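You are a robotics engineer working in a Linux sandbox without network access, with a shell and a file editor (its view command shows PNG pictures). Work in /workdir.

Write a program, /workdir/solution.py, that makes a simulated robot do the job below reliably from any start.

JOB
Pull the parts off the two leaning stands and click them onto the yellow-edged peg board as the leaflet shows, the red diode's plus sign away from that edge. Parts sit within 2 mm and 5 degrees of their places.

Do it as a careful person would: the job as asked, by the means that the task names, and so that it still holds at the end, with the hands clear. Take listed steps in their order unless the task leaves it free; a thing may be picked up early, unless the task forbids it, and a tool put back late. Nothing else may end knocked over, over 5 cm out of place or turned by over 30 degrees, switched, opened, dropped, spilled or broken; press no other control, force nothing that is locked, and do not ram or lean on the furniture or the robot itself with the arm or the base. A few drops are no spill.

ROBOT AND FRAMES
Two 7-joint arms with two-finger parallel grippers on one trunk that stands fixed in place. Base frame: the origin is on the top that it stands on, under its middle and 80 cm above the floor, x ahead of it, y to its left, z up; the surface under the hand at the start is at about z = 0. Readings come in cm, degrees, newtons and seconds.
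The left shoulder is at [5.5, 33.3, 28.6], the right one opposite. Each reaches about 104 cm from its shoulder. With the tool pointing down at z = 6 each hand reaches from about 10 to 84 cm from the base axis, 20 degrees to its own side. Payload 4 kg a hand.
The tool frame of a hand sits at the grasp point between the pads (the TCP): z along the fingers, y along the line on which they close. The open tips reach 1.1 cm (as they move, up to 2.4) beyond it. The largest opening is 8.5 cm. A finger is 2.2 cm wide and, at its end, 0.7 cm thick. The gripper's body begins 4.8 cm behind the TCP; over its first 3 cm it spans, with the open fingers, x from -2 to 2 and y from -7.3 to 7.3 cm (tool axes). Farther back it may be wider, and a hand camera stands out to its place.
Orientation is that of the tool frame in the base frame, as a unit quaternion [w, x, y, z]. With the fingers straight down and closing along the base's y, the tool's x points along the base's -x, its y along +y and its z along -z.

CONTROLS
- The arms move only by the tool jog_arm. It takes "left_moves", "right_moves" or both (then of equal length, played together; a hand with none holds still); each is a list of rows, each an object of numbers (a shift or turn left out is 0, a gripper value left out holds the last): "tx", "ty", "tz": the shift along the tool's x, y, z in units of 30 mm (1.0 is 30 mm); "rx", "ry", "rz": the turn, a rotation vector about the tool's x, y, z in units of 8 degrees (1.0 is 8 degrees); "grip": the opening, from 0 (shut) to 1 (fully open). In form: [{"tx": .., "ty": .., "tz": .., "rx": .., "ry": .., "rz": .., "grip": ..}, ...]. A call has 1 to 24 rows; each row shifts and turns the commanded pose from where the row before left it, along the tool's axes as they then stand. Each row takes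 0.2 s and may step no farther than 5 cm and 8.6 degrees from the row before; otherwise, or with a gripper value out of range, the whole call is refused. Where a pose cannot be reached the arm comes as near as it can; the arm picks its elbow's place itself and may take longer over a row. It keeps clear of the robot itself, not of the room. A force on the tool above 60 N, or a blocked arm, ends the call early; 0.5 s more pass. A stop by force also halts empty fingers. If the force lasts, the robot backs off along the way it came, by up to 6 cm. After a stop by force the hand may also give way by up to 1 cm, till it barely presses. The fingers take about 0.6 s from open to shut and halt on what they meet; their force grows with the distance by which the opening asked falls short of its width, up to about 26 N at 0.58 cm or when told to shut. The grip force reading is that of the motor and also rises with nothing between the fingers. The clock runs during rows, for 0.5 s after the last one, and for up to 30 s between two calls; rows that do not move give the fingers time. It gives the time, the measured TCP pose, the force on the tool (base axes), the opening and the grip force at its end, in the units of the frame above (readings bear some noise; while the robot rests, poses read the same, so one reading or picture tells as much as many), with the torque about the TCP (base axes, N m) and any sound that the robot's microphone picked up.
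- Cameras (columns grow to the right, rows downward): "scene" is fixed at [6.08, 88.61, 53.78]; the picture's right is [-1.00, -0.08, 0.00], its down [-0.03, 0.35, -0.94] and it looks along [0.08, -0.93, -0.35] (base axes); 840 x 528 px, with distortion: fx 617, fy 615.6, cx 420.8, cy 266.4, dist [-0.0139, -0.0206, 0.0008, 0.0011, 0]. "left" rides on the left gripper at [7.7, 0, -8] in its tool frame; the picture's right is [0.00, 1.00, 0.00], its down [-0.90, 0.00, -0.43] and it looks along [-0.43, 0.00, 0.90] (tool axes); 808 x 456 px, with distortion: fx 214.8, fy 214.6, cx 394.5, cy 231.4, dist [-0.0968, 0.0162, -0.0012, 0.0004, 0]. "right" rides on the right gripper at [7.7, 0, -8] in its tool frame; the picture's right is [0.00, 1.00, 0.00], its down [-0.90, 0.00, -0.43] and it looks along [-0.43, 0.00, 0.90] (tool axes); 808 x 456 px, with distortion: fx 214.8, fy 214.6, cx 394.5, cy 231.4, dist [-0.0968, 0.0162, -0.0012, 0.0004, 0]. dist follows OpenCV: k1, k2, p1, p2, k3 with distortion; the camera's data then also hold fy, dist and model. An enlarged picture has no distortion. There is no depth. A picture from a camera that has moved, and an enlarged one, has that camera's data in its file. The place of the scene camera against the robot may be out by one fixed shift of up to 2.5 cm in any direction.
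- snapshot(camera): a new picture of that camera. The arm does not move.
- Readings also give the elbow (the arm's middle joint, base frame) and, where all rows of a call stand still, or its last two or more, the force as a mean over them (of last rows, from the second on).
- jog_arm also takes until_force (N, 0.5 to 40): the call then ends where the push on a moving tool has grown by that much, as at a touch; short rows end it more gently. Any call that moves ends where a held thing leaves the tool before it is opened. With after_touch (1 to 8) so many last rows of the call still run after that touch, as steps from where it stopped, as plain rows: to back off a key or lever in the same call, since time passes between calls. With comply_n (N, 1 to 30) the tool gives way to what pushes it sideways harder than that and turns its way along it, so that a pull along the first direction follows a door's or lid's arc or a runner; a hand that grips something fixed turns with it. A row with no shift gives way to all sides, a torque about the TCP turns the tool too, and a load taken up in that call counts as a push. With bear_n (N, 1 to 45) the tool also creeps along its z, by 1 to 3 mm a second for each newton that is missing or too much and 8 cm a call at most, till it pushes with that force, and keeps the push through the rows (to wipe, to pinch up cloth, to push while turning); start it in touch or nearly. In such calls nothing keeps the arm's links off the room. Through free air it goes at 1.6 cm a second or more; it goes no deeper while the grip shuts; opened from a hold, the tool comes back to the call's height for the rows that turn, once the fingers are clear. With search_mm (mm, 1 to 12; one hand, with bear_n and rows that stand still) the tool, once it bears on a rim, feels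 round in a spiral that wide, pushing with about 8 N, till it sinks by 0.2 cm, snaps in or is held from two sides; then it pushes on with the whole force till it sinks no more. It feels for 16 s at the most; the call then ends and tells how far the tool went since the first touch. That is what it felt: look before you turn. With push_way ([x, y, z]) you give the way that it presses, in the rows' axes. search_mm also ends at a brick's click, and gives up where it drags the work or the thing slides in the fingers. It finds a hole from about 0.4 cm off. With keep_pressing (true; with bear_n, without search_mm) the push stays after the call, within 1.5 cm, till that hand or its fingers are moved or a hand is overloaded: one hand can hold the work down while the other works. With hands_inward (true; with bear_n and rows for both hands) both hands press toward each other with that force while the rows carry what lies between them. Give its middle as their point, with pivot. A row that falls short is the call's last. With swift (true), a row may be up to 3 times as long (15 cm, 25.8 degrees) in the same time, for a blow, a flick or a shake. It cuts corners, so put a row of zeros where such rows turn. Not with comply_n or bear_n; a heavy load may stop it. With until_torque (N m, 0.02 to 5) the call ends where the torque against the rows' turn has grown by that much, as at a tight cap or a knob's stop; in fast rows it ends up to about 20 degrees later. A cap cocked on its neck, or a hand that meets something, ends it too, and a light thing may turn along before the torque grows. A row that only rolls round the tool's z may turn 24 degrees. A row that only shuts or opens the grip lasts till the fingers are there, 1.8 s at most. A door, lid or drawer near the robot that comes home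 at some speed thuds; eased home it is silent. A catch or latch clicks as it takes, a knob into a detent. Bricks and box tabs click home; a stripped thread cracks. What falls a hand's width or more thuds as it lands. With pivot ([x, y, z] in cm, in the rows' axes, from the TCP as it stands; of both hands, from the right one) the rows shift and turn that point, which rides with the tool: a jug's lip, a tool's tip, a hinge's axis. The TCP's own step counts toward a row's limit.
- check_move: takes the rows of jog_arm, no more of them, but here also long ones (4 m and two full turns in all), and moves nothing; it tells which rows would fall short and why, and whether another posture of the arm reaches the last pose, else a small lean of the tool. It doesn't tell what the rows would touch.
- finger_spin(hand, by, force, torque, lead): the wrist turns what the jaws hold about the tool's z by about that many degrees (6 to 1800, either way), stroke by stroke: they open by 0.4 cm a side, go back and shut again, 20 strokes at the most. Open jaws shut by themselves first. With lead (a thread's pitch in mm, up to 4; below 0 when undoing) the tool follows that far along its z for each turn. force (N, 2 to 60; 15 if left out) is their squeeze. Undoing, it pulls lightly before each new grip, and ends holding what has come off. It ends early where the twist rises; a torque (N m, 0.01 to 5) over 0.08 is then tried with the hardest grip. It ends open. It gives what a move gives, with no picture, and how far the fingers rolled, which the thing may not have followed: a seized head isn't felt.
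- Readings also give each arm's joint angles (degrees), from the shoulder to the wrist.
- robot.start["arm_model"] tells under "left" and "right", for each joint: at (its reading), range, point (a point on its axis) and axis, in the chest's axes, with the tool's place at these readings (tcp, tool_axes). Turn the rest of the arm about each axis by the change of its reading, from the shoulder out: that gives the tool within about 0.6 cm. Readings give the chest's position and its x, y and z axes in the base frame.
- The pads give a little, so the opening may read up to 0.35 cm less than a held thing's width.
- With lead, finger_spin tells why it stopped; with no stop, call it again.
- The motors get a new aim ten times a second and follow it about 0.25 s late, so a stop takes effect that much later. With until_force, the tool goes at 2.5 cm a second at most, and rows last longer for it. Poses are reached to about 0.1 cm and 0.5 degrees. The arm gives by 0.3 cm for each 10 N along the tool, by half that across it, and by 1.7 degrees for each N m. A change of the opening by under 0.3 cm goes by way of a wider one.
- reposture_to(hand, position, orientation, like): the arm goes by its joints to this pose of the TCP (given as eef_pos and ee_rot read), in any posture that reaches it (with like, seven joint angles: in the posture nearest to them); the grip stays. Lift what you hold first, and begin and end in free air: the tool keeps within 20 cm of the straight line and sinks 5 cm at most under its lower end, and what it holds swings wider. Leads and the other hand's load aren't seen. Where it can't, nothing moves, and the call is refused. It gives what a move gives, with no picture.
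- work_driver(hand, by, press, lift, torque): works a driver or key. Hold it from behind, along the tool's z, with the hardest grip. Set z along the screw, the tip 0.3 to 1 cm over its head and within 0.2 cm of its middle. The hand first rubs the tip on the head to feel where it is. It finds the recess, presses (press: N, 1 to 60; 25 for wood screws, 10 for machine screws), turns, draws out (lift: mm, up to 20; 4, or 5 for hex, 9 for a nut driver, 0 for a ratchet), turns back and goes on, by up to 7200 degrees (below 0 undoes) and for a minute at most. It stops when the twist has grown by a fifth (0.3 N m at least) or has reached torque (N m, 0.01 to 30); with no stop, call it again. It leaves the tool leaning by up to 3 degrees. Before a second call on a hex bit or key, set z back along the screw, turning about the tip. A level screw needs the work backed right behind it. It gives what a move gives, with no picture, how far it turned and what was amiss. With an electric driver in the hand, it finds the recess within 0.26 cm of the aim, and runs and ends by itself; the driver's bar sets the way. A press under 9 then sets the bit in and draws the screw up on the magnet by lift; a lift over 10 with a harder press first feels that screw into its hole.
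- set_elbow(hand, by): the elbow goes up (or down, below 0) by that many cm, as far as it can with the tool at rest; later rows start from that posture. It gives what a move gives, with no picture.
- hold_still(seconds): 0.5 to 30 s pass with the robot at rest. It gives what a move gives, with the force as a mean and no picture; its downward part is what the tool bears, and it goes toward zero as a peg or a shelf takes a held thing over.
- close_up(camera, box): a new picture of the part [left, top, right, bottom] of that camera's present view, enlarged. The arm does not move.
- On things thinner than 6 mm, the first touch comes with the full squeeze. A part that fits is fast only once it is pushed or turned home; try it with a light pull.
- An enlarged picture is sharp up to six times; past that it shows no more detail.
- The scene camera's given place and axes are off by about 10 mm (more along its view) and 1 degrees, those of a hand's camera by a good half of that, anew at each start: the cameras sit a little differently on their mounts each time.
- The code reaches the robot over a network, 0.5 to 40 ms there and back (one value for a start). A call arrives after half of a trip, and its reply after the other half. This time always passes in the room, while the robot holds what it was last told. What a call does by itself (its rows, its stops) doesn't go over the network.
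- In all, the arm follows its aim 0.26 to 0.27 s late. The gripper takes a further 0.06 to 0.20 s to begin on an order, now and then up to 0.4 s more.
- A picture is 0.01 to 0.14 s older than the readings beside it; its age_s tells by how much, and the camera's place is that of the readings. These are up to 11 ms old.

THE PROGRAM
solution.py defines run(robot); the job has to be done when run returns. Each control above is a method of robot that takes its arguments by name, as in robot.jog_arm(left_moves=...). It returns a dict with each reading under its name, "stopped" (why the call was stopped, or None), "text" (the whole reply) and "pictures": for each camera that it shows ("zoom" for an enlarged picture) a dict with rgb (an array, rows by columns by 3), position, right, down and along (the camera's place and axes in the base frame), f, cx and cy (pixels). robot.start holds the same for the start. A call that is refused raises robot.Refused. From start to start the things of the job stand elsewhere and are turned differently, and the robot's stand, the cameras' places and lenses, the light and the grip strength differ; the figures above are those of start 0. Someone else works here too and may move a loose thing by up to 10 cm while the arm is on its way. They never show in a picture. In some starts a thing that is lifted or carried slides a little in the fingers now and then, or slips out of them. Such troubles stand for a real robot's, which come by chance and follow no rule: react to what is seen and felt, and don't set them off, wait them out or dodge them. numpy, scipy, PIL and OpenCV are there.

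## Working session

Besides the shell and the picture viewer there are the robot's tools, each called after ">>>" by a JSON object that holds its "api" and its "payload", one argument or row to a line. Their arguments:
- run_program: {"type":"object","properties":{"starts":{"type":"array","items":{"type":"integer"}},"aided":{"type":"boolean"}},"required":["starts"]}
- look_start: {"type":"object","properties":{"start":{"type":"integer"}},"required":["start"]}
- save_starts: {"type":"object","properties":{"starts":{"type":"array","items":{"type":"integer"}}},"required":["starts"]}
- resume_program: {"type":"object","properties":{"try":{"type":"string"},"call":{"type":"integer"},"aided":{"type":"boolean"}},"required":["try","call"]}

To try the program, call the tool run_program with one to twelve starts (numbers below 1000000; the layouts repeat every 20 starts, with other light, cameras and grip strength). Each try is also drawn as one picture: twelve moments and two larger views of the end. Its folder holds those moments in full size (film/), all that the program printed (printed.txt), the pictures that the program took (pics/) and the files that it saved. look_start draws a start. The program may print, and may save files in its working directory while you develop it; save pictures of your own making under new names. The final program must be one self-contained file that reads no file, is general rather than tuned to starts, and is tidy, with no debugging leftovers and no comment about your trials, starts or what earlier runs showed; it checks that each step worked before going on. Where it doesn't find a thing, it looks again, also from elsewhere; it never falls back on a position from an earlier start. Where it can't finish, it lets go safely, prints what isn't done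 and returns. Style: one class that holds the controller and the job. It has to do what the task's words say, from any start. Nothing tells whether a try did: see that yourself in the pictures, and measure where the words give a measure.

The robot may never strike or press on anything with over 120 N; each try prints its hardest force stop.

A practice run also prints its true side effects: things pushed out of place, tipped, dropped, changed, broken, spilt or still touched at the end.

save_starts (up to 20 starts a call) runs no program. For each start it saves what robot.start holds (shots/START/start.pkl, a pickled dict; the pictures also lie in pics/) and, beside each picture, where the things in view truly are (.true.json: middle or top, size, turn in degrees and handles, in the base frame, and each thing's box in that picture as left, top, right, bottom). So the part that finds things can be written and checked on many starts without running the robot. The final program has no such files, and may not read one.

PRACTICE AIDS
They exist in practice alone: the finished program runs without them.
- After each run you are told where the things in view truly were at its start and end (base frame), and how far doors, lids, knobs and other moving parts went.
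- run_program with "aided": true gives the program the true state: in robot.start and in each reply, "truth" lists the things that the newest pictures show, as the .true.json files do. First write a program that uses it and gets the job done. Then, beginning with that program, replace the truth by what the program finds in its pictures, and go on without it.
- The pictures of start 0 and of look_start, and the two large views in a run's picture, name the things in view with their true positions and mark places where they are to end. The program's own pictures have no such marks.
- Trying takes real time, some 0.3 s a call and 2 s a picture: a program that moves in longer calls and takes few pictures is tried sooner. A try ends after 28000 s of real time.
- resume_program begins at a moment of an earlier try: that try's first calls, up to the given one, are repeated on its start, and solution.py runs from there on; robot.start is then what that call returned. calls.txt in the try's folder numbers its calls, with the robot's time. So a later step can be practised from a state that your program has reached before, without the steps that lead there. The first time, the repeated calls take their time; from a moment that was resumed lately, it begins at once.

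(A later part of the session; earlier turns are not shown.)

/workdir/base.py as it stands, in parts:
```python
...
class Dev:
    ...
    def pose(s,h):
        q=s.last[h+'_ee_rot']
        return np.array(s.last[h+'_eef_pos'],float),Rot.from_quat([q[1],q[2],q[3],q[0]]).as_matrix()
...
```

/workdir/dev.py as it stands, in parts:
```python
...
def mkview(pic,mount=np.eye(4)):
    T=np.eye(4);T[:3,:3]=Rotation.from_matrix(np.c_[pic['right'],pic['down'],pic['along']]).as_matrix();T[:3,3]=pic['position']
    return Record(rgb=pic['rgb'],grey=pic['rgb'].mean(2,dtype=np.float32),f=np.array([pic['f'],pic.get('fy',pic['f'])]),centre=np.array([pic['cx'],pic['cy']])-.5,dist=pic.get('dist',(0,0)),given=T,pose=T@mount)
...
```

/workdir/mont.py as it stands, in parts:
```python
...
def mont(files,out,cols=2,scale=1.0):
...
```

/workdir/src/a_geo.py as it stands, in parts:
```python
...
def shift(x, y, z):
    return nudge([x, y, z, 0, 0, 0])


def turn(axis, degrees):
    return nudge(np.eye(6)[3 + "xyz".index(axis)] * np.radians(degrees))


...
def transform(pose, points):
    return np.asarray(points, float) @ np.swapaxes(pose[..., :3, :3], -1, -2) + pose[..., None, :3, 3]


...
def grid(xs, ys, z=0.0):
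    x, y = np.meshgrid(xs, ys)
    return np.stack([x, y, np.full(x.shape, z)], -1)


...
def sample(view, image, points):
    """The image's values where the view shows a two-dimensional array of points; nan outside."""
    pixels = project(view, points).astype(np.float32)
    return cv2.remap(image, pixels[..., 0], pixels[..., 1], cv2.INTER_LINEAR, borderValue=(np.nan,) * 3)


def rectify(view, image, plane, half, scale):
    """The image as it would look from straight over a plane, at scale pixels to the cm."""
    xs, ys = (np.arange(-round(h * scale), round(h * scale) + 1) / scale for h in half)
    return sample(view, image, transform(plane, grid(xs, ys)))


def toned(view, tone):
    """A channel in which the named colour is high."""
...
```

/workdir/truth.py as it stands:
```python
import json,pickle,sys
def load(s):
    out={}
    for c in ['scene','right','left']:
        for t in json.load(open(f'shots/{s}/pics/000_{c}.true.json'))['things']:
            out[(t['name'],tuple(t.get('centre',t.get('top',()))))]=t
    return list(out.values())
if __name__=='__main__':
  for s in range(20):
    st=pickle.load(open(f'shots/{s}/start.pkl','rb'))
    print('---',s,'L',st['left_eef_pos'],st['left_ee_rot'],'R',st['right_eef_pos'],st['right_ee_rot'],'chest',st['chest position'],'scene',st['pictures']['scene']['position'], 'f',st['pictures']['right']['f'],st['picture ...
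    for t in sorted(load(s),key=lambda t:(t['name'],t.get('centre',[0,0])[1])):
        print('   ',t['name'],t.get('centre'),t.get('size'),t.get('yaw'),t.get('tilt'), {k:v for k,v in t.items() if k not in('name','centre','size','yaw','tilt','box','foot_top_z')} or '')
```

View /workdir/start0/pics/000_scene.png

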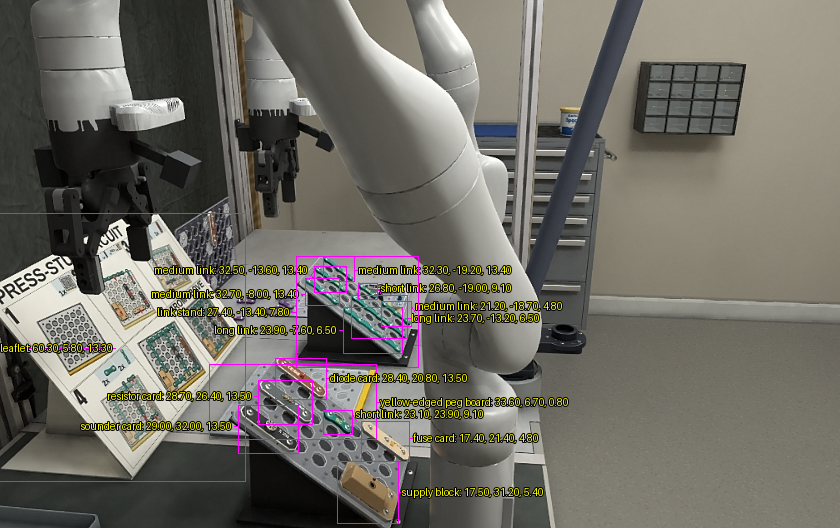

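View /workdir/start0/pics/000_right.png

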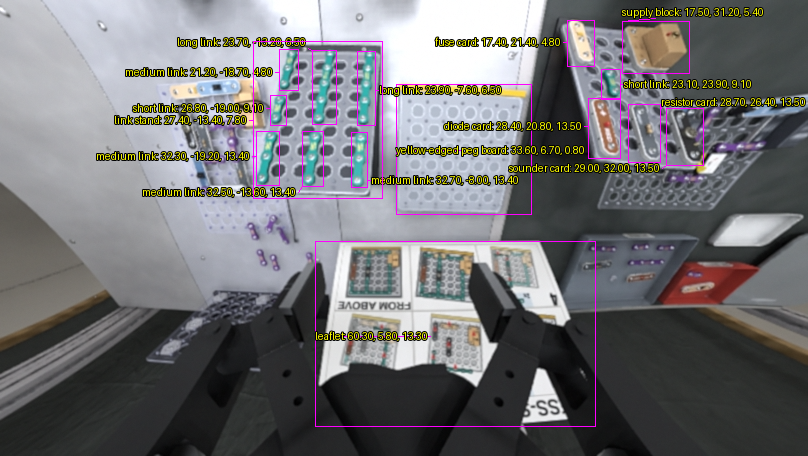

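```bash
cd /workdir && cat feas.py kin.py cal1.py base.py devlib.py mont.py && ls runs v | head -100
```

```text
from devlib import *
import truth,sys
def pose(p=(0,0,0),R=np.eye(3)):
    T=np.eye(4);T[:3,:3]=R;T[:3,3]=p;return T
def hand_balls(w):
    k=5.4+0.12*w
    b=[(sx*x,sy*y,z,r) for x,y,z,r in((.5,w/2+.7,-1,.8),(.6,w/2+2.3,-2.4,.9),(.9,(k+w/2+2.3)/2,-4.6,1),(1.1,k,-6.7,.95),(1,k-1.3,-8.2,1.1)) for sx in(-1,1) for sy in(-1,1)]
    b+=[(0,0,z,4.) for z in(-12,-15,-18,-21,-24,-27)]+[(0,0,-31,5.),(-4.3,0,-9.3,2.4),(5,0,-11.5,1.3)]
    b+=[(x,s*y,z,2.3) for x,y,z in((7.9,1.2,-9.4),(6,2.8,-15)) for s in(-1,1)]
    return np.array(b)
def boxp(T,lo,hi):
    N=np.r_[T[:3,:3].T,-T[:3,:3].T];d=np.r_[hi,-np.array(lo)]+N@T[:3,3];return np.c_[N,-d]
def env_clear(P,r,obst):
    out=(P[...,2]-r).min(-1)-1.5
    for O in obst:
        D=P@O[:,:3].T+O[:,3]
        dist=np.where(D.max(-1)>0,np.linalg.norm(np.maximum(D,0),axis=-1)*.9,D.max(-1))
        out=np.minimum(out,(np.maximum(dist,D.max(-1))-r).min(-1))
    return out
def seg(P,a,b):
    a=np.array(a,float);b=np.array(b,float);d=b-a
    t=np.clip(((P-a)*d).sum(-1,keepdims=True)/(d*d).sum(-1,keepdims=True),0,1);return np.linalg.norm(P-a-t*d,axis=-1)
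BODY=[((6,33,0),(6,33,28.6),5.2),((6,-33,0),(6,-33,28.6),5.2),((-4,0,7),(7,0,7),4.5),((0,0,0),(-10,0,80),3.)]
def reach(arm,T,w):
    B=hand_balls(w);P=B[:,:3]@T[:3,:3].T+T[:3,3]
    c=min((seg(P,a,b)-B[:,3]-r).min() for a,b,r in BODY)
    if c<1: return -9
    Q=arm.postures(T[:3,3],T[:3,:3])
    if not len(Q): return -8
    pts=arm.forward(Q)[2]
    c2=(seg(P[None],pts[:,None,1],pts[:,None,3])-B[:,3]-4.7).min(1)
    return min(c,c2.max())
PLAN=[('supply',.5,1,90,1),('fuse',4,0,0,1),('sounder',4,3,90,1),('resistor',6,1,90,1),('long',3,6,0,1),('medium',6,5,90,1),('medium',2,0,0,2),('long',1,4,90,2),('diode',6,3,-90,2),('medium',4,5,90,2),('medium',4,1,90,2),('short',5.5,6,0,2),('short',5.5,0,0,2)]
SRC=[('supply',1,.5,1),('fuse',1,4,1),('short',1,3,3.5),('sounder',1,0,6),('resistor',1,2,6),('diode',1,4,6),('long',0,0,2),('long',0,2,2),('medium',0,4,1),('short',0,4,3.5),('medium',0,0,6),('medium',0,2,6),('medium',0,4,6)]
def grasp(kind,th,flip):
    R=ry(th)@rz(flip)@DOWN;s=np.radians(abs(th))
    if kind=='supply': tip=np.array([.5,1.17,.3+1.1*np.sin(s)])
    else: tip=np.array([0,0,-.5+1.1*np.sin(s)])
    tip[0]-=np.sign(th)*min(1.1,abs(th)/20)*np.cos(s)*.8
    return pose(tip-2.43*R[:,2],R)
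def layout(s):
    t=truth.load(s);g=lambda n:[x for x in t if x['name']==n]
    b=g('yellow-edged peg board')[0];Rb=rz(b['yaw']);B=pose(np.r_[b['centre'][:2],1.08]+Rb@[0,.35,0],Rb)
    ll=sorted(g('long link'),key=lambda x:x['centre'][1])[0];r=g('resistor card')[0]
    S=[]
    for x,dx in((ll,3.75),(r,-5.05)):
        S.append(pose(np.r_[x['centre'][:2],8.6]+rz(x['yaw'])@[dx,0,0],rz(x['yaw']-90)@rx(38)))
    lf=g('leaflet');L=pose(np.r_[lf[0]['centre'][:2],0],rz(lf[0]['yaw'])) if lf else pose([max(b['centre'][0]+26,58),b['centre'][1],0],rz(-90))
    return B,S,L
def obstacles(S,L):
    O=[]
    for T in S:
        F=pose(np.r_[T[:2,3],0],T[:3,:3]@rx(-38));n=T[:3,2]
        O.append(np.r_[boxp(F,(-7.1,-10,-1),(7.1,9.4,16.6)),[np.r_[n,-n@T[:3,3]-1.1]]])
    n=L[:3,:3]@rx(62)[:,2]
    O.append(np.r_[boxp(L,(-21,-9.65,-1),(21,9.65,26.5)),[np.r_[n,-n@(L@[0,-9.65,0,1])[:3]]]])
    return O
if __name__=='__main__':
  PIT=(0,12,-12,25,-25,38,-38)
  for s in map(int,sys.argv[1:]):
    st=pickle.load(open(f'shots/{s}/start.pkl','rb'));arms={h:Arm(st,h) for h in('left','right')}
    B,S,L=layout(s);O=obstacles(S,L)
    def ok(h,T,w,n):
        Bl=hand_balls(w)
        e=env_clear(Bl[:,:3]@T[:3,:3].T+T[:3,3],Bl[:,3],O)
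        if e<.4: return 'E'
        r=min(reach(arms[h],T,w),reach(arms[h],pose(n*4)@T,w))
        return '.' if r>1 else 'S' if r!=-8 else 'R'
    picks={}
    for i,(k,si,c,r) in enumerate(SRC):
        P=S[si]@pose([(c-2)*2.8,(r-3.5)*2.8,.76],rz(90))
        picks[i]={(h,th,f):ok(h,P@grasp(k,th,f),3,P[:3,2]) for h in arms for th in PIT for f in(0,180)}
    print('==',s,B[:3,3],[T[:2,3] for T in S])
    for i,p in picks.items():
        if not any(v=='.' and k[1]==0 for k,v in p.items()): print('   pick',SRC[i],[(k[0][0],)+k[1:] for k,v in p.items() if v=='.'][:12])
    for k,c,r,a,lv in PLAN:
        res=[];why=''
        for aa in ((a,a+180) if k in('long','medium','short') else (a,)):
            P=B@pose([(c-3)*2.8,(r-3)*2.8,.11+.65*lv],rz(aa))
            pl={key:ok(key[0],P@grasp(k,*key[1:]),2.8 if k not in('long','medium','short') else 2.2,P[:3,2]) for key in picks[0]}
            why+=''.join(pl.values())+' '
            for i in picks:
                if SRC[i][0]==k: res+=[(abs(key[1]),key[0][0],i) for key in pl if pl[key]=='.' and picks[i][key]=='.']
        best={i:min([x[:2] for x in res if x[2]==i],default=None) for i in picks if SRC[i][0]==k}
        if any(v is None or v[0]>0 for v in best.values()): print('   ',k,c,r,best,why if not res else '')
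class Arm:
    """Forward and inverse kinematics of one arm, for many postures at once."""

    def __init__(self, start, hand):
        model = start["arm_model"][hand]
        origin, axes = np.array(start["chest position"]), np.array(start["chest axes"]).T
        self.at = np.radians(model["at"])
        self.low, self.high = np.radians(model["range"]).T
        self.point = np.array(model["point"]) @ axes.T + origin
        self.axis = unit(np.array(model["axis"]) @ axes.T)
        self.tcp = axes @ model["tcp"] + origin
        self.tool = Rot.from_matrix(axes @ np.array(model["tool_axes"]).T).as_matrix()
        self.shoulder = np.r_[self.point[0, :2], self.point[1, 2]]
        self.cross = np.array([np.cross(np.eye(3), a) for a in self.axis])

    def forward(self, q):
        """Tool positions, tool axes, joint points and joint axes for postures q (n x 7, radians)."""
        R, t = np.tile(np.eye(3), (len(q), 1, 1)), np.zeros((len(q), 3))
        points, axes = [], []
        for j, K in enumerate(self.cross):
            points.append(R @ self.point[j] + t)
            axes.append(R @ self.axis[j])
            a = (q[:, j] - self.at[j])[:, None, None]
            R = R @ (np.eye(3) + np.sin(a) * K + (1 - np.cos(a)) * (K @ K))
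            t = points[-1] - R @ self.point[j]
        return R @ self.tcp + t, R @ self.tool, np.stack(points, 1), np.stack(axes, 1)

    def inverse(self, p, R, q, steps=40):
        """Postures near q that reach the poses p, R, and whether each got there."""
        low, high = self.low + np.radians(3), self.high - np.radians(3)
        q = np.clip(q, low, high)
        for _ in range(steps):
            at, tool, points, axes = self.forward(q)
            error = np.c_[(p - at) / 30, Rot.from_matrix(R @ tool.transpose(0, 2, 1)).as_rotvec()]
            if np.abs(error).max() < 1e-3:
                break
            J = np.concatenate([np.cross(axes, at[:, None] - points) / 30, axes], 2)
            for _ in range(2):
                dq = (J @ np.linalg.solve(J.transpose(0, 2, 1) @ J + 1e-3 * np.eye(6), error[..., None]))[..., 0]
                J = J * ~((q <= low) & (dq < 0) | (q >= high) & (dq > 0))[..., None]
            q = np.clip(q + dq / np.maximum(1, np.abs(dq).max(1, keepdims=True) / 0.4), low, high)
        return q, np.abs(error).max(1) < 3e-3

    def postures(self, p, R):
        """Elbow-up postures that reach one pose."""
        wrist = p - 31 * R[:, 2] - self.shoulder
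        heading = np.arctan2(wrist[1], wrist[0]) * self.axis[0, 2]
        seeds = np.array([[wrap(heading + swing * 0.9), 0.3 + 0.3 * abs(swing), swing, 1.7, -0.4 * swing, 1.2, roll]
                          for swing in (0, -0.7, 0.7, -1.4, 1.4) for roll in (-1.8, 0, 1.8)])
        q, ok = self.inverse(p[None], R[None], seeds)
        return q[ok]
from devlib import *
from scipy.optimize import least_squares
from mont import mont
def campose(pic,corr):
    C=np.c_[pic['right'],pic['down'],pic['along']]
    u,_,v=np.linalg.svd(C);C=u@v
    return pic['position']+C@corr[:3], C@Rot.from_rotvec(corr[3:6]).as_matrix()
def proj(pic,corr,P):
    p,C=campose(pic,corr);q=(P-p)@C
    return q[:,:2]/q[:,2:]*pic['f']+[pic['cx']-.5,pic['cy']-.5]
def bw(b,uv,z=0): return np.c_[uv,np.zeros(len(uv))+z]@Rot.from_euler('ZYX',b[3:6]).as_matrix().T+b[:3]
def ortho(pic,corr,b,half=12,S=20,z=0,c=(0,0),hy=None):
    hy=hy or half
    U,V=np.meshgrid(np.arange(-half*S,half*S+1)/S+c[0],np.arange(-hy*S,hy*S+1)/S+c[1])
    m=proj(pic,corr,bw(b,np.c_[U.ravel(),V.ravel()],z)).reshape(*U.shape,2).astype(np.float32)
    return cv2.remap(pic['rgb'],m[...,0],m[...,1],cv2.INTER_CUBIC)
S=20
g=np.arange(-26,27)/S;U,V=np.meshgrid(g,g)
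oc=np.maximum(np.maximum(abs(U),abs(V)),(abs(U)+abs(V))/2**.5)
T=np.exp(-((oc-0.97)/0.07)**2).astype(np.float32)
def fit(log,holes,b,corr,nc,r0=24):
  for it in range(4):
    obs=[];ims=[]
    for l in log:
        o=ortho(l['pic'],corr,b);ims.append(o[...,::-1]);gr=cv2.cvtColor(o,cv2.COLOR_RGB2GRAY).astype(np.float32)
        gr=cv2.morphologyEx(gr,cv2.MORPH_TOPHAT,np.ones((5,5)))
        m=cv2.matchTemplate(gr,T,cv2.TM_CCOEFF_NORMED)
        uv=[];px=[];sc=[]
        r=r0 if it<2 else 5
        for h in holes:
            c=np.round((h+12)*S).astype(int)-26
            w=m[c[1]-r:c[1]+r+1,c[0]-r:c[0]+r+1];y,x=np.unravel_index(w.argmax(),w.shape)
            if min(x,y)==0 or max(x,y)==2*r or w.max()<.35: continue
            dx=(w[y,x+1]-w[y,x-1])/2/(2*w[y,x]-w[y,x+1]-w[y,x-1]);dy=(w[y+1,x]-w[y-1,x])/2/(2*w[y,x]-w[y+1,x]-w[y-1,x])
            f=(c+26+[x-r+dx,y-r+dy])/S-12
            uv.append(h);px.append(proj(l['pic'],corr,bw(b,f[None]))[0]);sc.append(w.max())
        obs.append((np.array(uv).reshape(-1,2),np.array(px).reshape(-1,2)));print(len(uv),np.mean(sc).round(2),end='; ')
    def res(x):
        c=x[6:] if nc else corr
        return np.concatenate([(proj(l['pic'],c,bw(x[:6],uv))-px).ravel() for l,(uv,px) in zip(log,obs)])
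    s=least_squares(res,np.r_[b,corr[:nc]],loss='soft_l1',f_scale=.5)
    print('rms',np.sqrt(np.mean(s.fun**2)).round(3),s.x[:3].round(3).tolist(),np.degrees(s.x[3:6]).round(3),s.x[6:9].round(3),np.degrees(s.x[9:12]).round(3))
    b=s.x[:6];corr=s.x[6:] if nc else corr
  return b,corr
bh=np.array([(i,j) for i in np.arange(-2.5,3) for j in np.arange(-2.5,3)])*2.8
sh=np.array([(i,j) for i in np.arange(-3,4) for j in np.arange(-1.5,2)])*2.8
if __name__=='__main__':
    L=pickle.load(open('runs/011_start13/log.pkl','rb'))
    b,corr=fit([l for l in L if l['tag']=='board'],bh,np.array([31.55,8.04,1.1,np.radians(6),0,0]),np.zeros(6),6)
    M=[l for l in L if l['tag']=='module']
    m,_=fit(M,sh,np.array([35,28.8,8.5,np.radians(-2.5),np.radians(-38),0]),corr,0)
    L5=pickle.load(open('runs/005_start12/log.pkl','rb'))
    b5,corr5=fit([l for l in L5 if l['tag']=='board'],bh,np.array([36.2,9.3,1.1,np.radians(-2),0,0]),np.array([1,.3,-1.3,0,0,0]),6)
    k,_=fit([l for l in L5 if l['tag'] in('stand','pre','at')],sh,np.array([28,-15.4,8.5,np.radians(8),np.radians(-38),0]),corr5,0)
    pickle.dump((corr,m,corr5,k,b5),open('geo.pkl','wb'))
import numpy as np, cv2, time, pickle
from scipy.spatial.transform import Rotation as Rot
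np.set_printoptions(precision=2,suppress=True,linewidth=200)
DOWN=np.array([[-1.,0,0],[0,1,0],[0,0,-1]])
def rz(d): return Rot.from_euler('z',d,degrees=True).as_matrix()
def ry(d): return Rot.from_euler('y',d,degrees=True).as_matrix()
def rx(d): return Rot.from_euler('x',d,degrees=True).as_matrix()
def project(pic,P):
    P=np.atleast_2d(np.array(P,float))-pic['position']
    x=P@pic['right']/(P@pic['along']);y=P@pic['down']/(P@pic['along'])
    if 'dist' in pic:
        k1,k2,p1,p2,k3=pic['dist'];r2=x*x+y*y;g=1+k1*r2+k2*r2*r2+k3*r2**3
        x,y=x*g+2*p1*x*y+p2*(r2+2*x*x),y*g+p1*(r2+2*y*y)+2*p2*x*y
    return np.c_[pic['f']*x+pic['cx'],pic.get('fy',pic['f'])*y+pic['cy']]
CAMR=np.array([[0,1,0],[-0.9031,0,-0.4295],[-0.4295,0,0.9031]]).T
class Dev:
    def __init__(s,robot):
        s.r=robot; s.last=robot.start; s.n=0; s.log=[]
        if 'left_eef_pos' not in s.last: s.last=robot.hold_still(seconds=0.5)
        s.cmd={h:s.pose(h) for h in('left','right')}
    def pose(s,h):
        q=s.last[h+'_ee_rot']
        return np.array(s.last[h+'_eef_pos'],float),Rot.from_quat([q[1],q[2],q[3],q[0]]).as_matrix()
    def rows(s,p0,R0,p1,R1,step=4.0,turn=8.0,grip=None):
        rv=Rot.from_matrix(R0.T@R1).as_rotvec(degrees=True)
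        n=max(1,int(np.ceil(max(np.linalg.norm(p1-p0)/step,np.linalg.norm(rv)/turn))))
        out=[];R=R0;dR=Rot.from_rotvec(rv/n,degrees=True).as_matrix()
        for i in range(n):
            t=R.T@(p1-p0)/n/3
            row=dict(tx=t[0],ty=t[1],tz=t[2],rx=rv[0]/n/8,ry=rv[1]/n/8,rz=rv[2]/n/8)
            if grip is not None: row['grip']=grip
            out.append({k:float(v) for k,v in row.items()});R=R@dR
        return out
    def jog(s,h,rows,show=False,tag='',**kw):
        for i in range(0,len(rows),24):
            s.last=s.r.jog_arm(**{h+'_moves':rows[i:i+24]},**kw)
            if 'heard' in s.last['text']: print('   HEARD',s.last['t'],[l for l in s.last['text'].split(chr(10)) if 'heard' in l])
            p,R=s.cmd[h]
            for r in rows[i:i+24]:
                p=p+R@np.array([r.get(k,0) for k in('tx','ty','tz')])*3
                R=R@Rot.from_rotvec(np.array([r.get(k,0) for k in('rx','ry','rz')])*8,degrees=True).as_matrix()
            s.cmd[h]=(p,R)
            if s.last['stopped'] or 'bear_n' in kw:
                s.cmd[h]=s.pose(h);break
        if show: print(s.last['text'])
        if tag: s.P(h,tag)
        return s.last
    def P(s,h,tag):
        p,R=s.pose(h);L=s.last
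        extra=[l for l in L['text'].split('\n') if not l.startswith(('left','right','chest','head','t:'))]
        print(tag,'p',p,'Ft',R.T@np.array(L[h+'_force']),'Tt',R.T@np.array(L[h+'_wrist_torque']),'op',L[h+'_opening'],L[h+'_grasp_force'],'t',L['t'],[e[:110] for e in extra])
    def go(s,h,p,R=None,grip=None,step=4.0,fine=0,**kw):
        p0,R0=s.cmd[h];p=np.array(p,float)
        if R is None:R=R0
        s.jog(h,s.rows(p0,R0,p,R,step=step,grip=grip),**kw)
        for k in range(fine):
            p1,R1=s.pose(h)
            if np.linalg.norm((R.T@(p1-p))[:2])<0.05: break
            p0,R0=s.cmd[h]
            s.jog(h,s.rows(p0,R0,p0+(p-p1)*.7,R0))
        p1,R1=s.pose(h)
        print('go',h,np.round(p,2),'err',R.T@(p1-p),Rot.from_matrix(R.T@R1).as_rotvec(degrees=True),'F',s.last[h+'_force'],'t',s.last['t'],s.last['stopped'] or '')
    def cam(s,h):
        p,R=s.pose(h);C=R@CAMR;q=s.r.start['pictures'].get(h) if 'pictures' in s.r.start else None
        return dict(position=p+R@np.array([7.7,0,-8]),right=C[:,0],down=C[:,1],along=C[:,2],f=214.8,fy=214.6,cx=394.5,cy=231.4,dist=[-0.0968,0.0162,-0.0012,0.0004,0])
    def keep(s,tag,h,pic):
        g=h if h!='scene' else 'left'; s.log.append(dict(tag=tag,h=h,pic=pic,pose=s.pose(g),opening=s.last[g+'_opening']))
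    def snap(s,c,tag=''):
        r=s.r.snapshot(camera=c); s.keep(tag,c,r['pictures'][c]); return r
    def zoom(s,c,box,tag=''):
        r=s.r.close_up(camera=c,box=box); s.keep(tag,c,r['pictures']['zoom']); return r
    def zoomat(s,h,pts,tag=''):
        px=project(s.cam(h),pts)
        box=[int(max(0,px[:,0].min())),int(max(0,px[:,1].min())),int(min(808,px[:,0].max())),int(min(456,px[:,1].max()))]
        return s.zoom(h,box,tag)
    def save(s,name='log.pkl'):
        pickle.dump(s.log,open(name,'wb'))
    def things(s,name):
        return [t for t in s.truth if t['name']==name]
def cube(c,r): return [np.array(c)+np.array([a,b,z])*r for a in(-1,1) for b in(-1,1) for z in (-.3,.3)]
import numpy as np, cv2, time, pickle
from scipy.spatial.transform import Rotation as Rot
np.set_printoptions(precision=2,suppress=True,linewidth=200)
DOWN=np.array([[-1.,0,0],[0,1,0],[0,0,-1]])
def rz(d): return Rot.from_euler('z',d,degrees=True).as_matrix()
def ry(d): return Rot.from_euler('y',d,degrees=True).as_matrix()
def rx(d): return Rot.from_euler('x',d,degrees=True).as_matrix()
def project(pic,P):
    P=np.atleast_2d(np.array(P,float))-pic['position']
    x=P@pic['right']/(P@pic['along']);y=P@pic['down']/(P@pic['along'])
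    if 'dist' in pic:
        k1,k2,p1,p2,k3=pic['dist'];r2=x*x+y*y;g=1+k1*r2+k2*r2*r2+k3*r2**3
        x,y=x*g+2*p1*x*y+p2*(r2+2*x*x),y*g+p1*(r2+2*y*y)+2*p2*x*y
    return np.c_[pic['f']*x+pic['cx'],pic.get('fy',pic['f'])*y+pic['cy']]
CAMR=np.array([[0,1,0],[-0.9031,0,-0.4295],[-0.4295,0,0.9031]]).T
class Dev:
    def __init__(s,robot):
        s.r=robot; s.last=robot.start; s.n=0; s.log=[]
        if 'left_eef_pos' not in s.last: s.last=robot.hold_still(seconds=0.5)
        s.cmd={h:s.pose(h) for h in('left','right')}
    def pose(s,h):
        q=s.last[h+'_ee_rot']
        return np.array(s.last[h+'_eef_pos'],float),Rot.from_quat([q[1],q[2],q[3],q[0]]).as_matrix()
    def rows(s,p0,R0,p1,R1,step=4.0,turn=8.0,grip=None):
        rv=Rot.from_matrix(R0.T@R1).as_rotvec(degrees=True)
        n=max(1,int(np.ceil(max(np.linalg.norm(p1-p0)/step,np.linalg.norm(rv)/turn))))
        out=[];R=R0;dR=Rot.from_rotvec(rv/n,degrees=True).as_matrix()
        for i in range(n):
            t=R.T@(p1-p0)/n/3
            row=dict(tx=t[0],ty=t[1],tz=t[2],rx=rv[0]/n/8,ry=rv[1]/n/8,rz=rv[2]/n/8)
            if grip is not None: row['grip']=grip
            out.append({k:float(v) for k,v in row.items()});R=R@dR
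        return out
    def jog(s,h,rows,show=False,tag='',**kw):
        for i in range(0,len(rows),24):
            s.last=s.r.jog_arm(**{h+'_moves':rows[i:i+24]},**kw)
            if 'heard' in s.last['text']: print('   HEARD',s.last['t'],[l for l in s.last['text'].split(chr(10)) if 'heard' in l])
            p,R=s.cmd[h]
            for r in rows[i:i+24]:
                p=p+R@np.array([r.get(k,0) for k in('tx','ty','tz')])*3
                R=R@Rot.from_rotvec(np.array([r.get(k,0) for k in('rx','ry','rz')])*8,degrees=True).as_matrix()
            s.cmd[h]=(p,R)
            if s.last['stopped'] or 'bear_n' in kw:
                s.cmd[h]=s.pose(h);break
        if show: print(s.last['text'])
        if tag: s.P(h,tag)
        return s.last
    def P(s,h,tag):
        p,R=s.pose(h);L=s.last
        extra=[l for l in L['text'].split('\n') if not l.startswith(('left','right','chest','head','t:'))]
        print(tag,'p',p,'Ft',R.T@np.array(L[h+'_force']),'Tt',R.T@np.array(L[h+'_wrist_torque']),'op',L[h+'_opening'],L[h+'_grasp_force'],'t',L['t'],[e[:110] for e in extra])
    def go(s,h,p,R=None,grip=None,step=4.0,fine=0,**kw):
        p0,R0=s.cmd[h];p=np.array(p,float)
        if R is None:R=R0
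        s.jog(h,s.rows(p0,R0,p,R,step=step,grip=grip),**kw)
        for k in range(fine):
            p1,R1=s.pose(h)
            if np.linalg.norm((R.T@(p1-p))[:2])<0.05: break
            p0,R0=s.cmd[h]
            s.jog(h,s.rows(p0,R0,p0+(p-p1)*.7,R0))
        p1,R1=s.pose(h)
        print('go',h,np.round(p,2),'err',R.T@(p1-p),Rot.from_matrix(R.T@R1).as_rotvec(degrees=True),'F',s.last[h+'_force'],'t',s.last['t'],s.last['stopped'] or '')
    def cam(s,h):
        p,R=s.pose(h);C=R@CAMR;q=s.r.start['pictures'].get(h) if 'pictures' in s.r.start else None
        return dict(position=p+R@np.array([7.7,0,-8]),right=C[:,0],down=C[:,1],along=C[:,2],f=214.8,fy=214.6,cx=394.5,cy=231.4,dist=[-0.0968,0.0162,-0.0012,0.0004,0])
    def keep(s,tag,h,pic):
        g=h if h!='scene' else 'left'; s.log.append(dict(tag=tag,h=h,pic=pic,pose=s.pose(g),opening=s.last[g+'_opening']))
    def snap(s,c,tag=''):
        r=s.r.snapshot(camera=c); s.keep(tag,c,r['pictures'][c]); return r
    def zoom(s,c,box,tag=''):
        r=s.r.close_up(camera=c,box=box); s.keep(tag,c,r['pictures']['zoom']); return r
    def zoomat(s,h,pts,tag=''):
        px=project(s.cam(h),pts)
        box=[int(max(0,px[:,0].min())),int(max(0,px[:,1].min())),int(min(808,px[:,0].max())),int(min(456,px[:,1].max()))]
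        return s.zoom(h,box,tag)
    def save(s,name='log.pkl'):
        pickle.dump(s.log,open(name,'wb'))
    def things(s,name):
        return [t for t in s.truth if t['name']==name]
def cube(c,r): return [np.array(c)+np.array([a,b,z])*r for a in(-1,1) for b in(-1,1) for z in (-.3,.3)]
def unit(v):
    return v / np.linalg.norm(v, axis=-1, keepdims=True)
def wrap(a):
    return (a + np.pi) % (2 * np.pi) - np.pi
class Arm:
    """Forward and inverse kinematics of one arm, for many postures at once."""

    def __init__(self, start, hand):
        model = start["arm_model"][hand]
        origin, axes = np.array(start["chest position"]), np.array(start["chest axes"]).T
        self.at = np.radians(model["at"])
        self.low, self.high = np.radians(model["range"]).T
        self.point = np.array(model["point"]) @ axes.T + origin
        self.axis = unit(np.array(model["axis"]) @ axes.T)
        self.tcp = axes @ model["tcp"] + origin
        self.tool = Rot.from_matrix(axes @ np.array(model["tool_axes"]).T).as_matrix()
        self.shoulder = np.r_[self.point[0, :2], self.point[1, 2]]
        self.cross = np.array([np.cross(np.eye(3), a) for a in self.axis])

    def forward(self, q):
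        """Tool positions, tool axes, joint points and joint axes for postures q (n x 7, radians)."""
        R, t = np.tile(np.eye(3), (len(q), 1, 1)), np.zeros((len(q), 3))
        points, axes = [], []
        for j, K in enumerate(self.cross):
            points.append(R @ self.point[j] + t)
            axes.append(R @ self.axis[j])
            a = (q[:, j] - self.at[j])[:, None, None]
            R = R @ (np.eye(3) + np.sin(a) * K + (1 - np.cos(a)) * (K @ K))
            t = points[-1] - R @ self.point[j]
        return R @ self.tcp + t, R @ self.tool, np.stack(points, 1), np.stack(axes, 1)

    def inverse(self, p, R, q, steps=40):
        """Postures near q that reach the poses p, R, and whether each got there."""
        low, high = self.low + np.radians(3), self.high - np.radians(3)
        q = np.clip(q, low, high)
        for _ in range(steps):
            at, tool, points, axes = self.forward(q)
            error = np.c_[(p - at) / 30, Rot.from_matrix(R @ tool.transpose(0, 2, 1)).as_rotvec()]
            if np.abs(error).max() < 1e-3:
                break
            J = np.concatenate([np.cross(axes, at[:, None] - points) / 30, axes], 2)
            for _ in range(2):
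                dq = (J @ np.linalg.solve(J.transpose(0, 2, 1) @ J + 1e-3 * np.eye(6), error[..., None]))[..., 0]
                J = J * ~((q <= low) & (dq < 0) | (q >= high) & (dq > 0))[..., None]
            q = np.clip(q + dq / np.maximum(1, np.abs(dq).max(1, keepdims=True) / 0.4), low, high)
        return q, np.abs(error).max(1) < 3e-3

    def postures(self, p, R):
        """Elbow-up postures that reach one pose."""
        wrist = p - 31 * R[:, 2] - self.shoulder
        heading = np.arctan2(wrist[1], wrist[0]) * self.axis[0, 2]
        seeds = np.array([[wrap(heading + swing * 0.9), 0.3 + 0.3 * abs(swing), swing, 1.7, -0.4 * swing, 1.2, roll]
                          for swing in (0, -0.7, 0.7, -1.4, 1.4) for roll in (-1.8, 0, 1.8)])
        q, ok = self.inverse(p[None], R[None], seeds)
        return q[ok]
def quat(R):
    q=Rot.from_matrix(R).as_quat(); return [float(v) for v in (q[3],*q[:3])]
def rep(d,h,p,R):
    a=Arm(d.r.start,h);p=np.array(p,float);Q=a.postures(p,R)
    if not len(Q): print('no IK',p);return False
    cost=(((Q-(a.low+a.high)/2)/(a.high-a.low)*2)**6).sum(1)-a.forward(Q)[2][:,3,2]/60
    for k in np.argsort(cost)[:3]:
        try:
            d.last=d.r.reposture_to(hand=h,position=[float(v) for v in p],orientation=quat(R),like=[float(v) for v in np.degrees(Q[k])]);d.cmd[h]=(p,R);print(h,d.last[h+'_joint angles'],np.degrees(Q[k]));d.jog(h,[{}]);return True
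        except d.r.Refused as e: print('refused',p,e)
    return False
import sys,cv2,numpy as np
def mont(files,out,cols=2,scale=1.0):
    ims=[cv2.imread(f) if isinstance(f,str) else f for f in files]
    ims=[cv2.resize(i,None,fx=scale,fy=scale,interpolation=cv2.INTER_AREA if scale<1 else cv2.INTER_CUBIC) if scale!=1 else i for i in ims]
    h=max(i.shape[0] for i in ims);w=max(i.shape[1] for i in ims)
    rows=(len(ims)+cols-1)//cols
    M=np.zeros((rows*h,cols*w,3),np.uint8)
    for k,i in enumerate(ims):
        if i.ndim==2: i=cv2.cvtColor(i,cv2.COLOR_GRAY2BGR)
        M[(k//cols)*h:(k//cols)*h+i.shape[0],(k%cols)*w:(k%cols)*w+i.shape[1]]=i
    cv2.imwrite(out,M)
if __name__=='__main__':
    mont(sys.argv[4:],sys.argv[1],int(sys.argv[2]),float(sys.argv[3]))
runs:
002_start12
003_start12
004_start12
005_start12
006_start12
007_start12
008_start13
009_start0
010_start13
011_start13
012_start19
013_start0
014_start12
015_start12
016_start12
017_start12
018_start12

v:
a.png
b.png
```

```bash
cd /workdir && cat > t2.py <<'EOF'
from dev import *
import truth
ims=[]
for s in range(20):
    st=pickle.load(open(f'shots/{s}/start.pkl','rb'));b=[t for t in truth.load(s) if 'yellow' in t['name']][0]
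    out=[]
    for h in('left','right'):
        view=mkview(st['pictures'][h])
        scale, half = 5, np.array([50, 60])
        plane = shift(*view.pose[:2, 3], BOARD_HEIGHT)
        Y=np.nan_to_num(rectify(view, toned(view, "yellow"), plane, half, scale))
        yellow = Y > 0.16
        c=[]
        for outline in cv2.findContours(yellow.astype(np.uint8), cv2.RETR_EXTERNAL, cv2.CHAIN_APPROX_NONE)[0]:
            middle, size, angle = cv2.minAreaRect(outline)
            if max(size)/scale>6: c.append((np.round(np.array(middle)/scale-half+plane[:2,3],1).tolist(),np.round(np.array(size)/scale,1).tolist()))
        e=np.array(b['centre'][:2])+turn('z',b['yaw'])[:2,:2]@[0,-10.2]
        P=transform(shift(*b['centre'][:2],1.08)@turn('z',b['yaw']),grid(np.arange(-8,8.1,.5),np.arange(-12,-8,.2)))
        vals=sample(view,toned(view,'yellow'),P)
        print(s,h,e.round(1),np.nanmedian(np.nanmax(vals,0)).round(2),c)
    ims.append(st['pictures']['right']['rgb'][...,::-1])
mont(ims,'v/a.png',4,.5)
EOF
python t2.py 2>&1 | grep -v Warn
```

```text
  print(s,h,e.round(1),np.nanmedian(np.nanmax(vals,0)).round(2),c)
0 left [23.4  6.9] 0.25 [([23.5, 5.4], [0.6, 17.0])]
0 right [23.4  6.9] 0.24 [([23.6, 6.8], [19.2, 0.6])]
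1 left [26.1 36.3] 0.23 [([26.4, 36.7], [0.7, 20.0])]
1 right [26.1 36.3] 0.25 [([26.1, 38.3], [0.8, 16.0])]
2 left [19.   6.5] 0.01 []
2 right [19.   6.5] 0.25 [([19.1, 6.1], [19.8, 0.6])]
3 left [21.  33.4] 0.25 [([20.9, 33.0], [20.5, 0.8])]
3 right [21.  33.4] 0.28 [([20.3, 32.6], [20.3, 0.9])]
4 left [33.4 26.5] 0.26 [([33.8, 25.6], [0.8, 18.1])]
4 right [33.4 26.5] 0.28 [([33.6, 26.3], [0.8, 19.7])]
5 left [26.6  5.1] 0.27 [([26.3, 5.7], [0.9, 19.7])]
5 right [26.6  5.1] 0.26 [([72.1, 28.9], [8.9, 0.7]), ([55.1, 6.2], [7.6, 0.4]), ([27.0, 5.0], [0.8, 19.7])]
6 left [20.2  5.4] 0.27 [([68.6, 23.0], [11.8, 1.0]), ([51.4, 10.6], [7.0, 0.6]), ([20.1, 5.8], [0.8, 20.2])]
6 right [20.2  5.4] 0.26 [([20.4, 5.3], [0.8, 20.0])]
7 left [26.4 -3.4] 0.24 [([27.0, -3.7], [0.9, 20.2])]
7 right [26.4 -3.4] 0.26 [([26.5, -3.6], [0.8, 20.5])]
8 left [49.5  6.6] 0.24 [([49.5, 6.4], [0.9, 20.4])]
8 right [49.5  6.6] 0.23 [([48.9, 6.1], [0.8, 19.6])]
9 left [22.5  5.5] 0.25 [([23.8, 6.1], [0.7, 18.6])]
9 right [22.5  5.5] 0.24 [([21.8, 5.6], [0.7, 20.0])]
10 left [20.  7.] 0.25 [([20.3, 9.3], [0.4, 15.6])]
10 right [20.  7.] 0.24 [([72.8, 37.9], [8.7, 0.5]), ([20.1, 7.0], [19.8, 0.6])]
11 left [18.8 29.3] 0.24 [([63.1, 39.2], [8.4, 0.8]), ([18.5, 29.2], [20.4, 0.8])]
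11 right [18.8 29.3] 0.27 [([62.7, 58.4], [11.0, 0.7]), ([18.9, 30.1], [20.6, 0.8])]
12 left [25.6  9.8] 0.23 [([65.6, 14.9], [8.8, 0.6]), ([26.4, 9.5], [18.8, 0.8])]
12 right [25.6  9.8] 0.23 [([64.8, 27.3], [11.8, 0.6]), ([52.8, 3.8], [0.6, 10.4]), ([26.4, 8.0], [19.6, 0.8])]
13 left [21.1  6.9] -0.0 [([70.5, 10.2], [9.9, 1.0]), ([52.9, 7.2], [9.2, 0.6])]
13 right [21.1  6.9] 0.25 [([20.9, 7.2], [0.8, 19.9])]
14 left [20.7 30.8] 0.26 [([22.0, 30.6], [0.7, 20.2])]
14 right [20.7 30.8] 0.3 [([45.9, 39.6], [11.3, 0.5]), ([19.8, 30.9], [21.0, 0.9])]
15 left [12.3 31.3] nan [([57.3, 42.3], [12.1, 0.7])]
15 right [12.3 31.3] nan []
16 left [24.5  7.8] 0.25 [([24.7, 8.0], [20.0, 0.8])]
16 right [24.5  7.8] 0.26 [([72.6, 35.3], [10.2, 0.7]), ([24.4, 8.4], [20.8, 0.8])]
17 left [20.3  5.4] 0.23 [([21.7, 5.3], [19.4, 0.6])]
17 right [20.3  5.4] 0.25 [([20.6, 5.0], [20.0, 0.8])]
18 left [21.9  5.9] 0.23 [([22.1, 6.4], [19.2, 0.7])]
18 right [21.9  5.9] 0.24 [([22.5, 6.1], [19.8, 0.8])]
19 left [22.3  6.3] 0.26 [([21.8, 6.1], [20.4, 0.8])]
19 right [22.3  6.3] 0.26 [([22.3, 6.8], [0.8, 20.2])]
```

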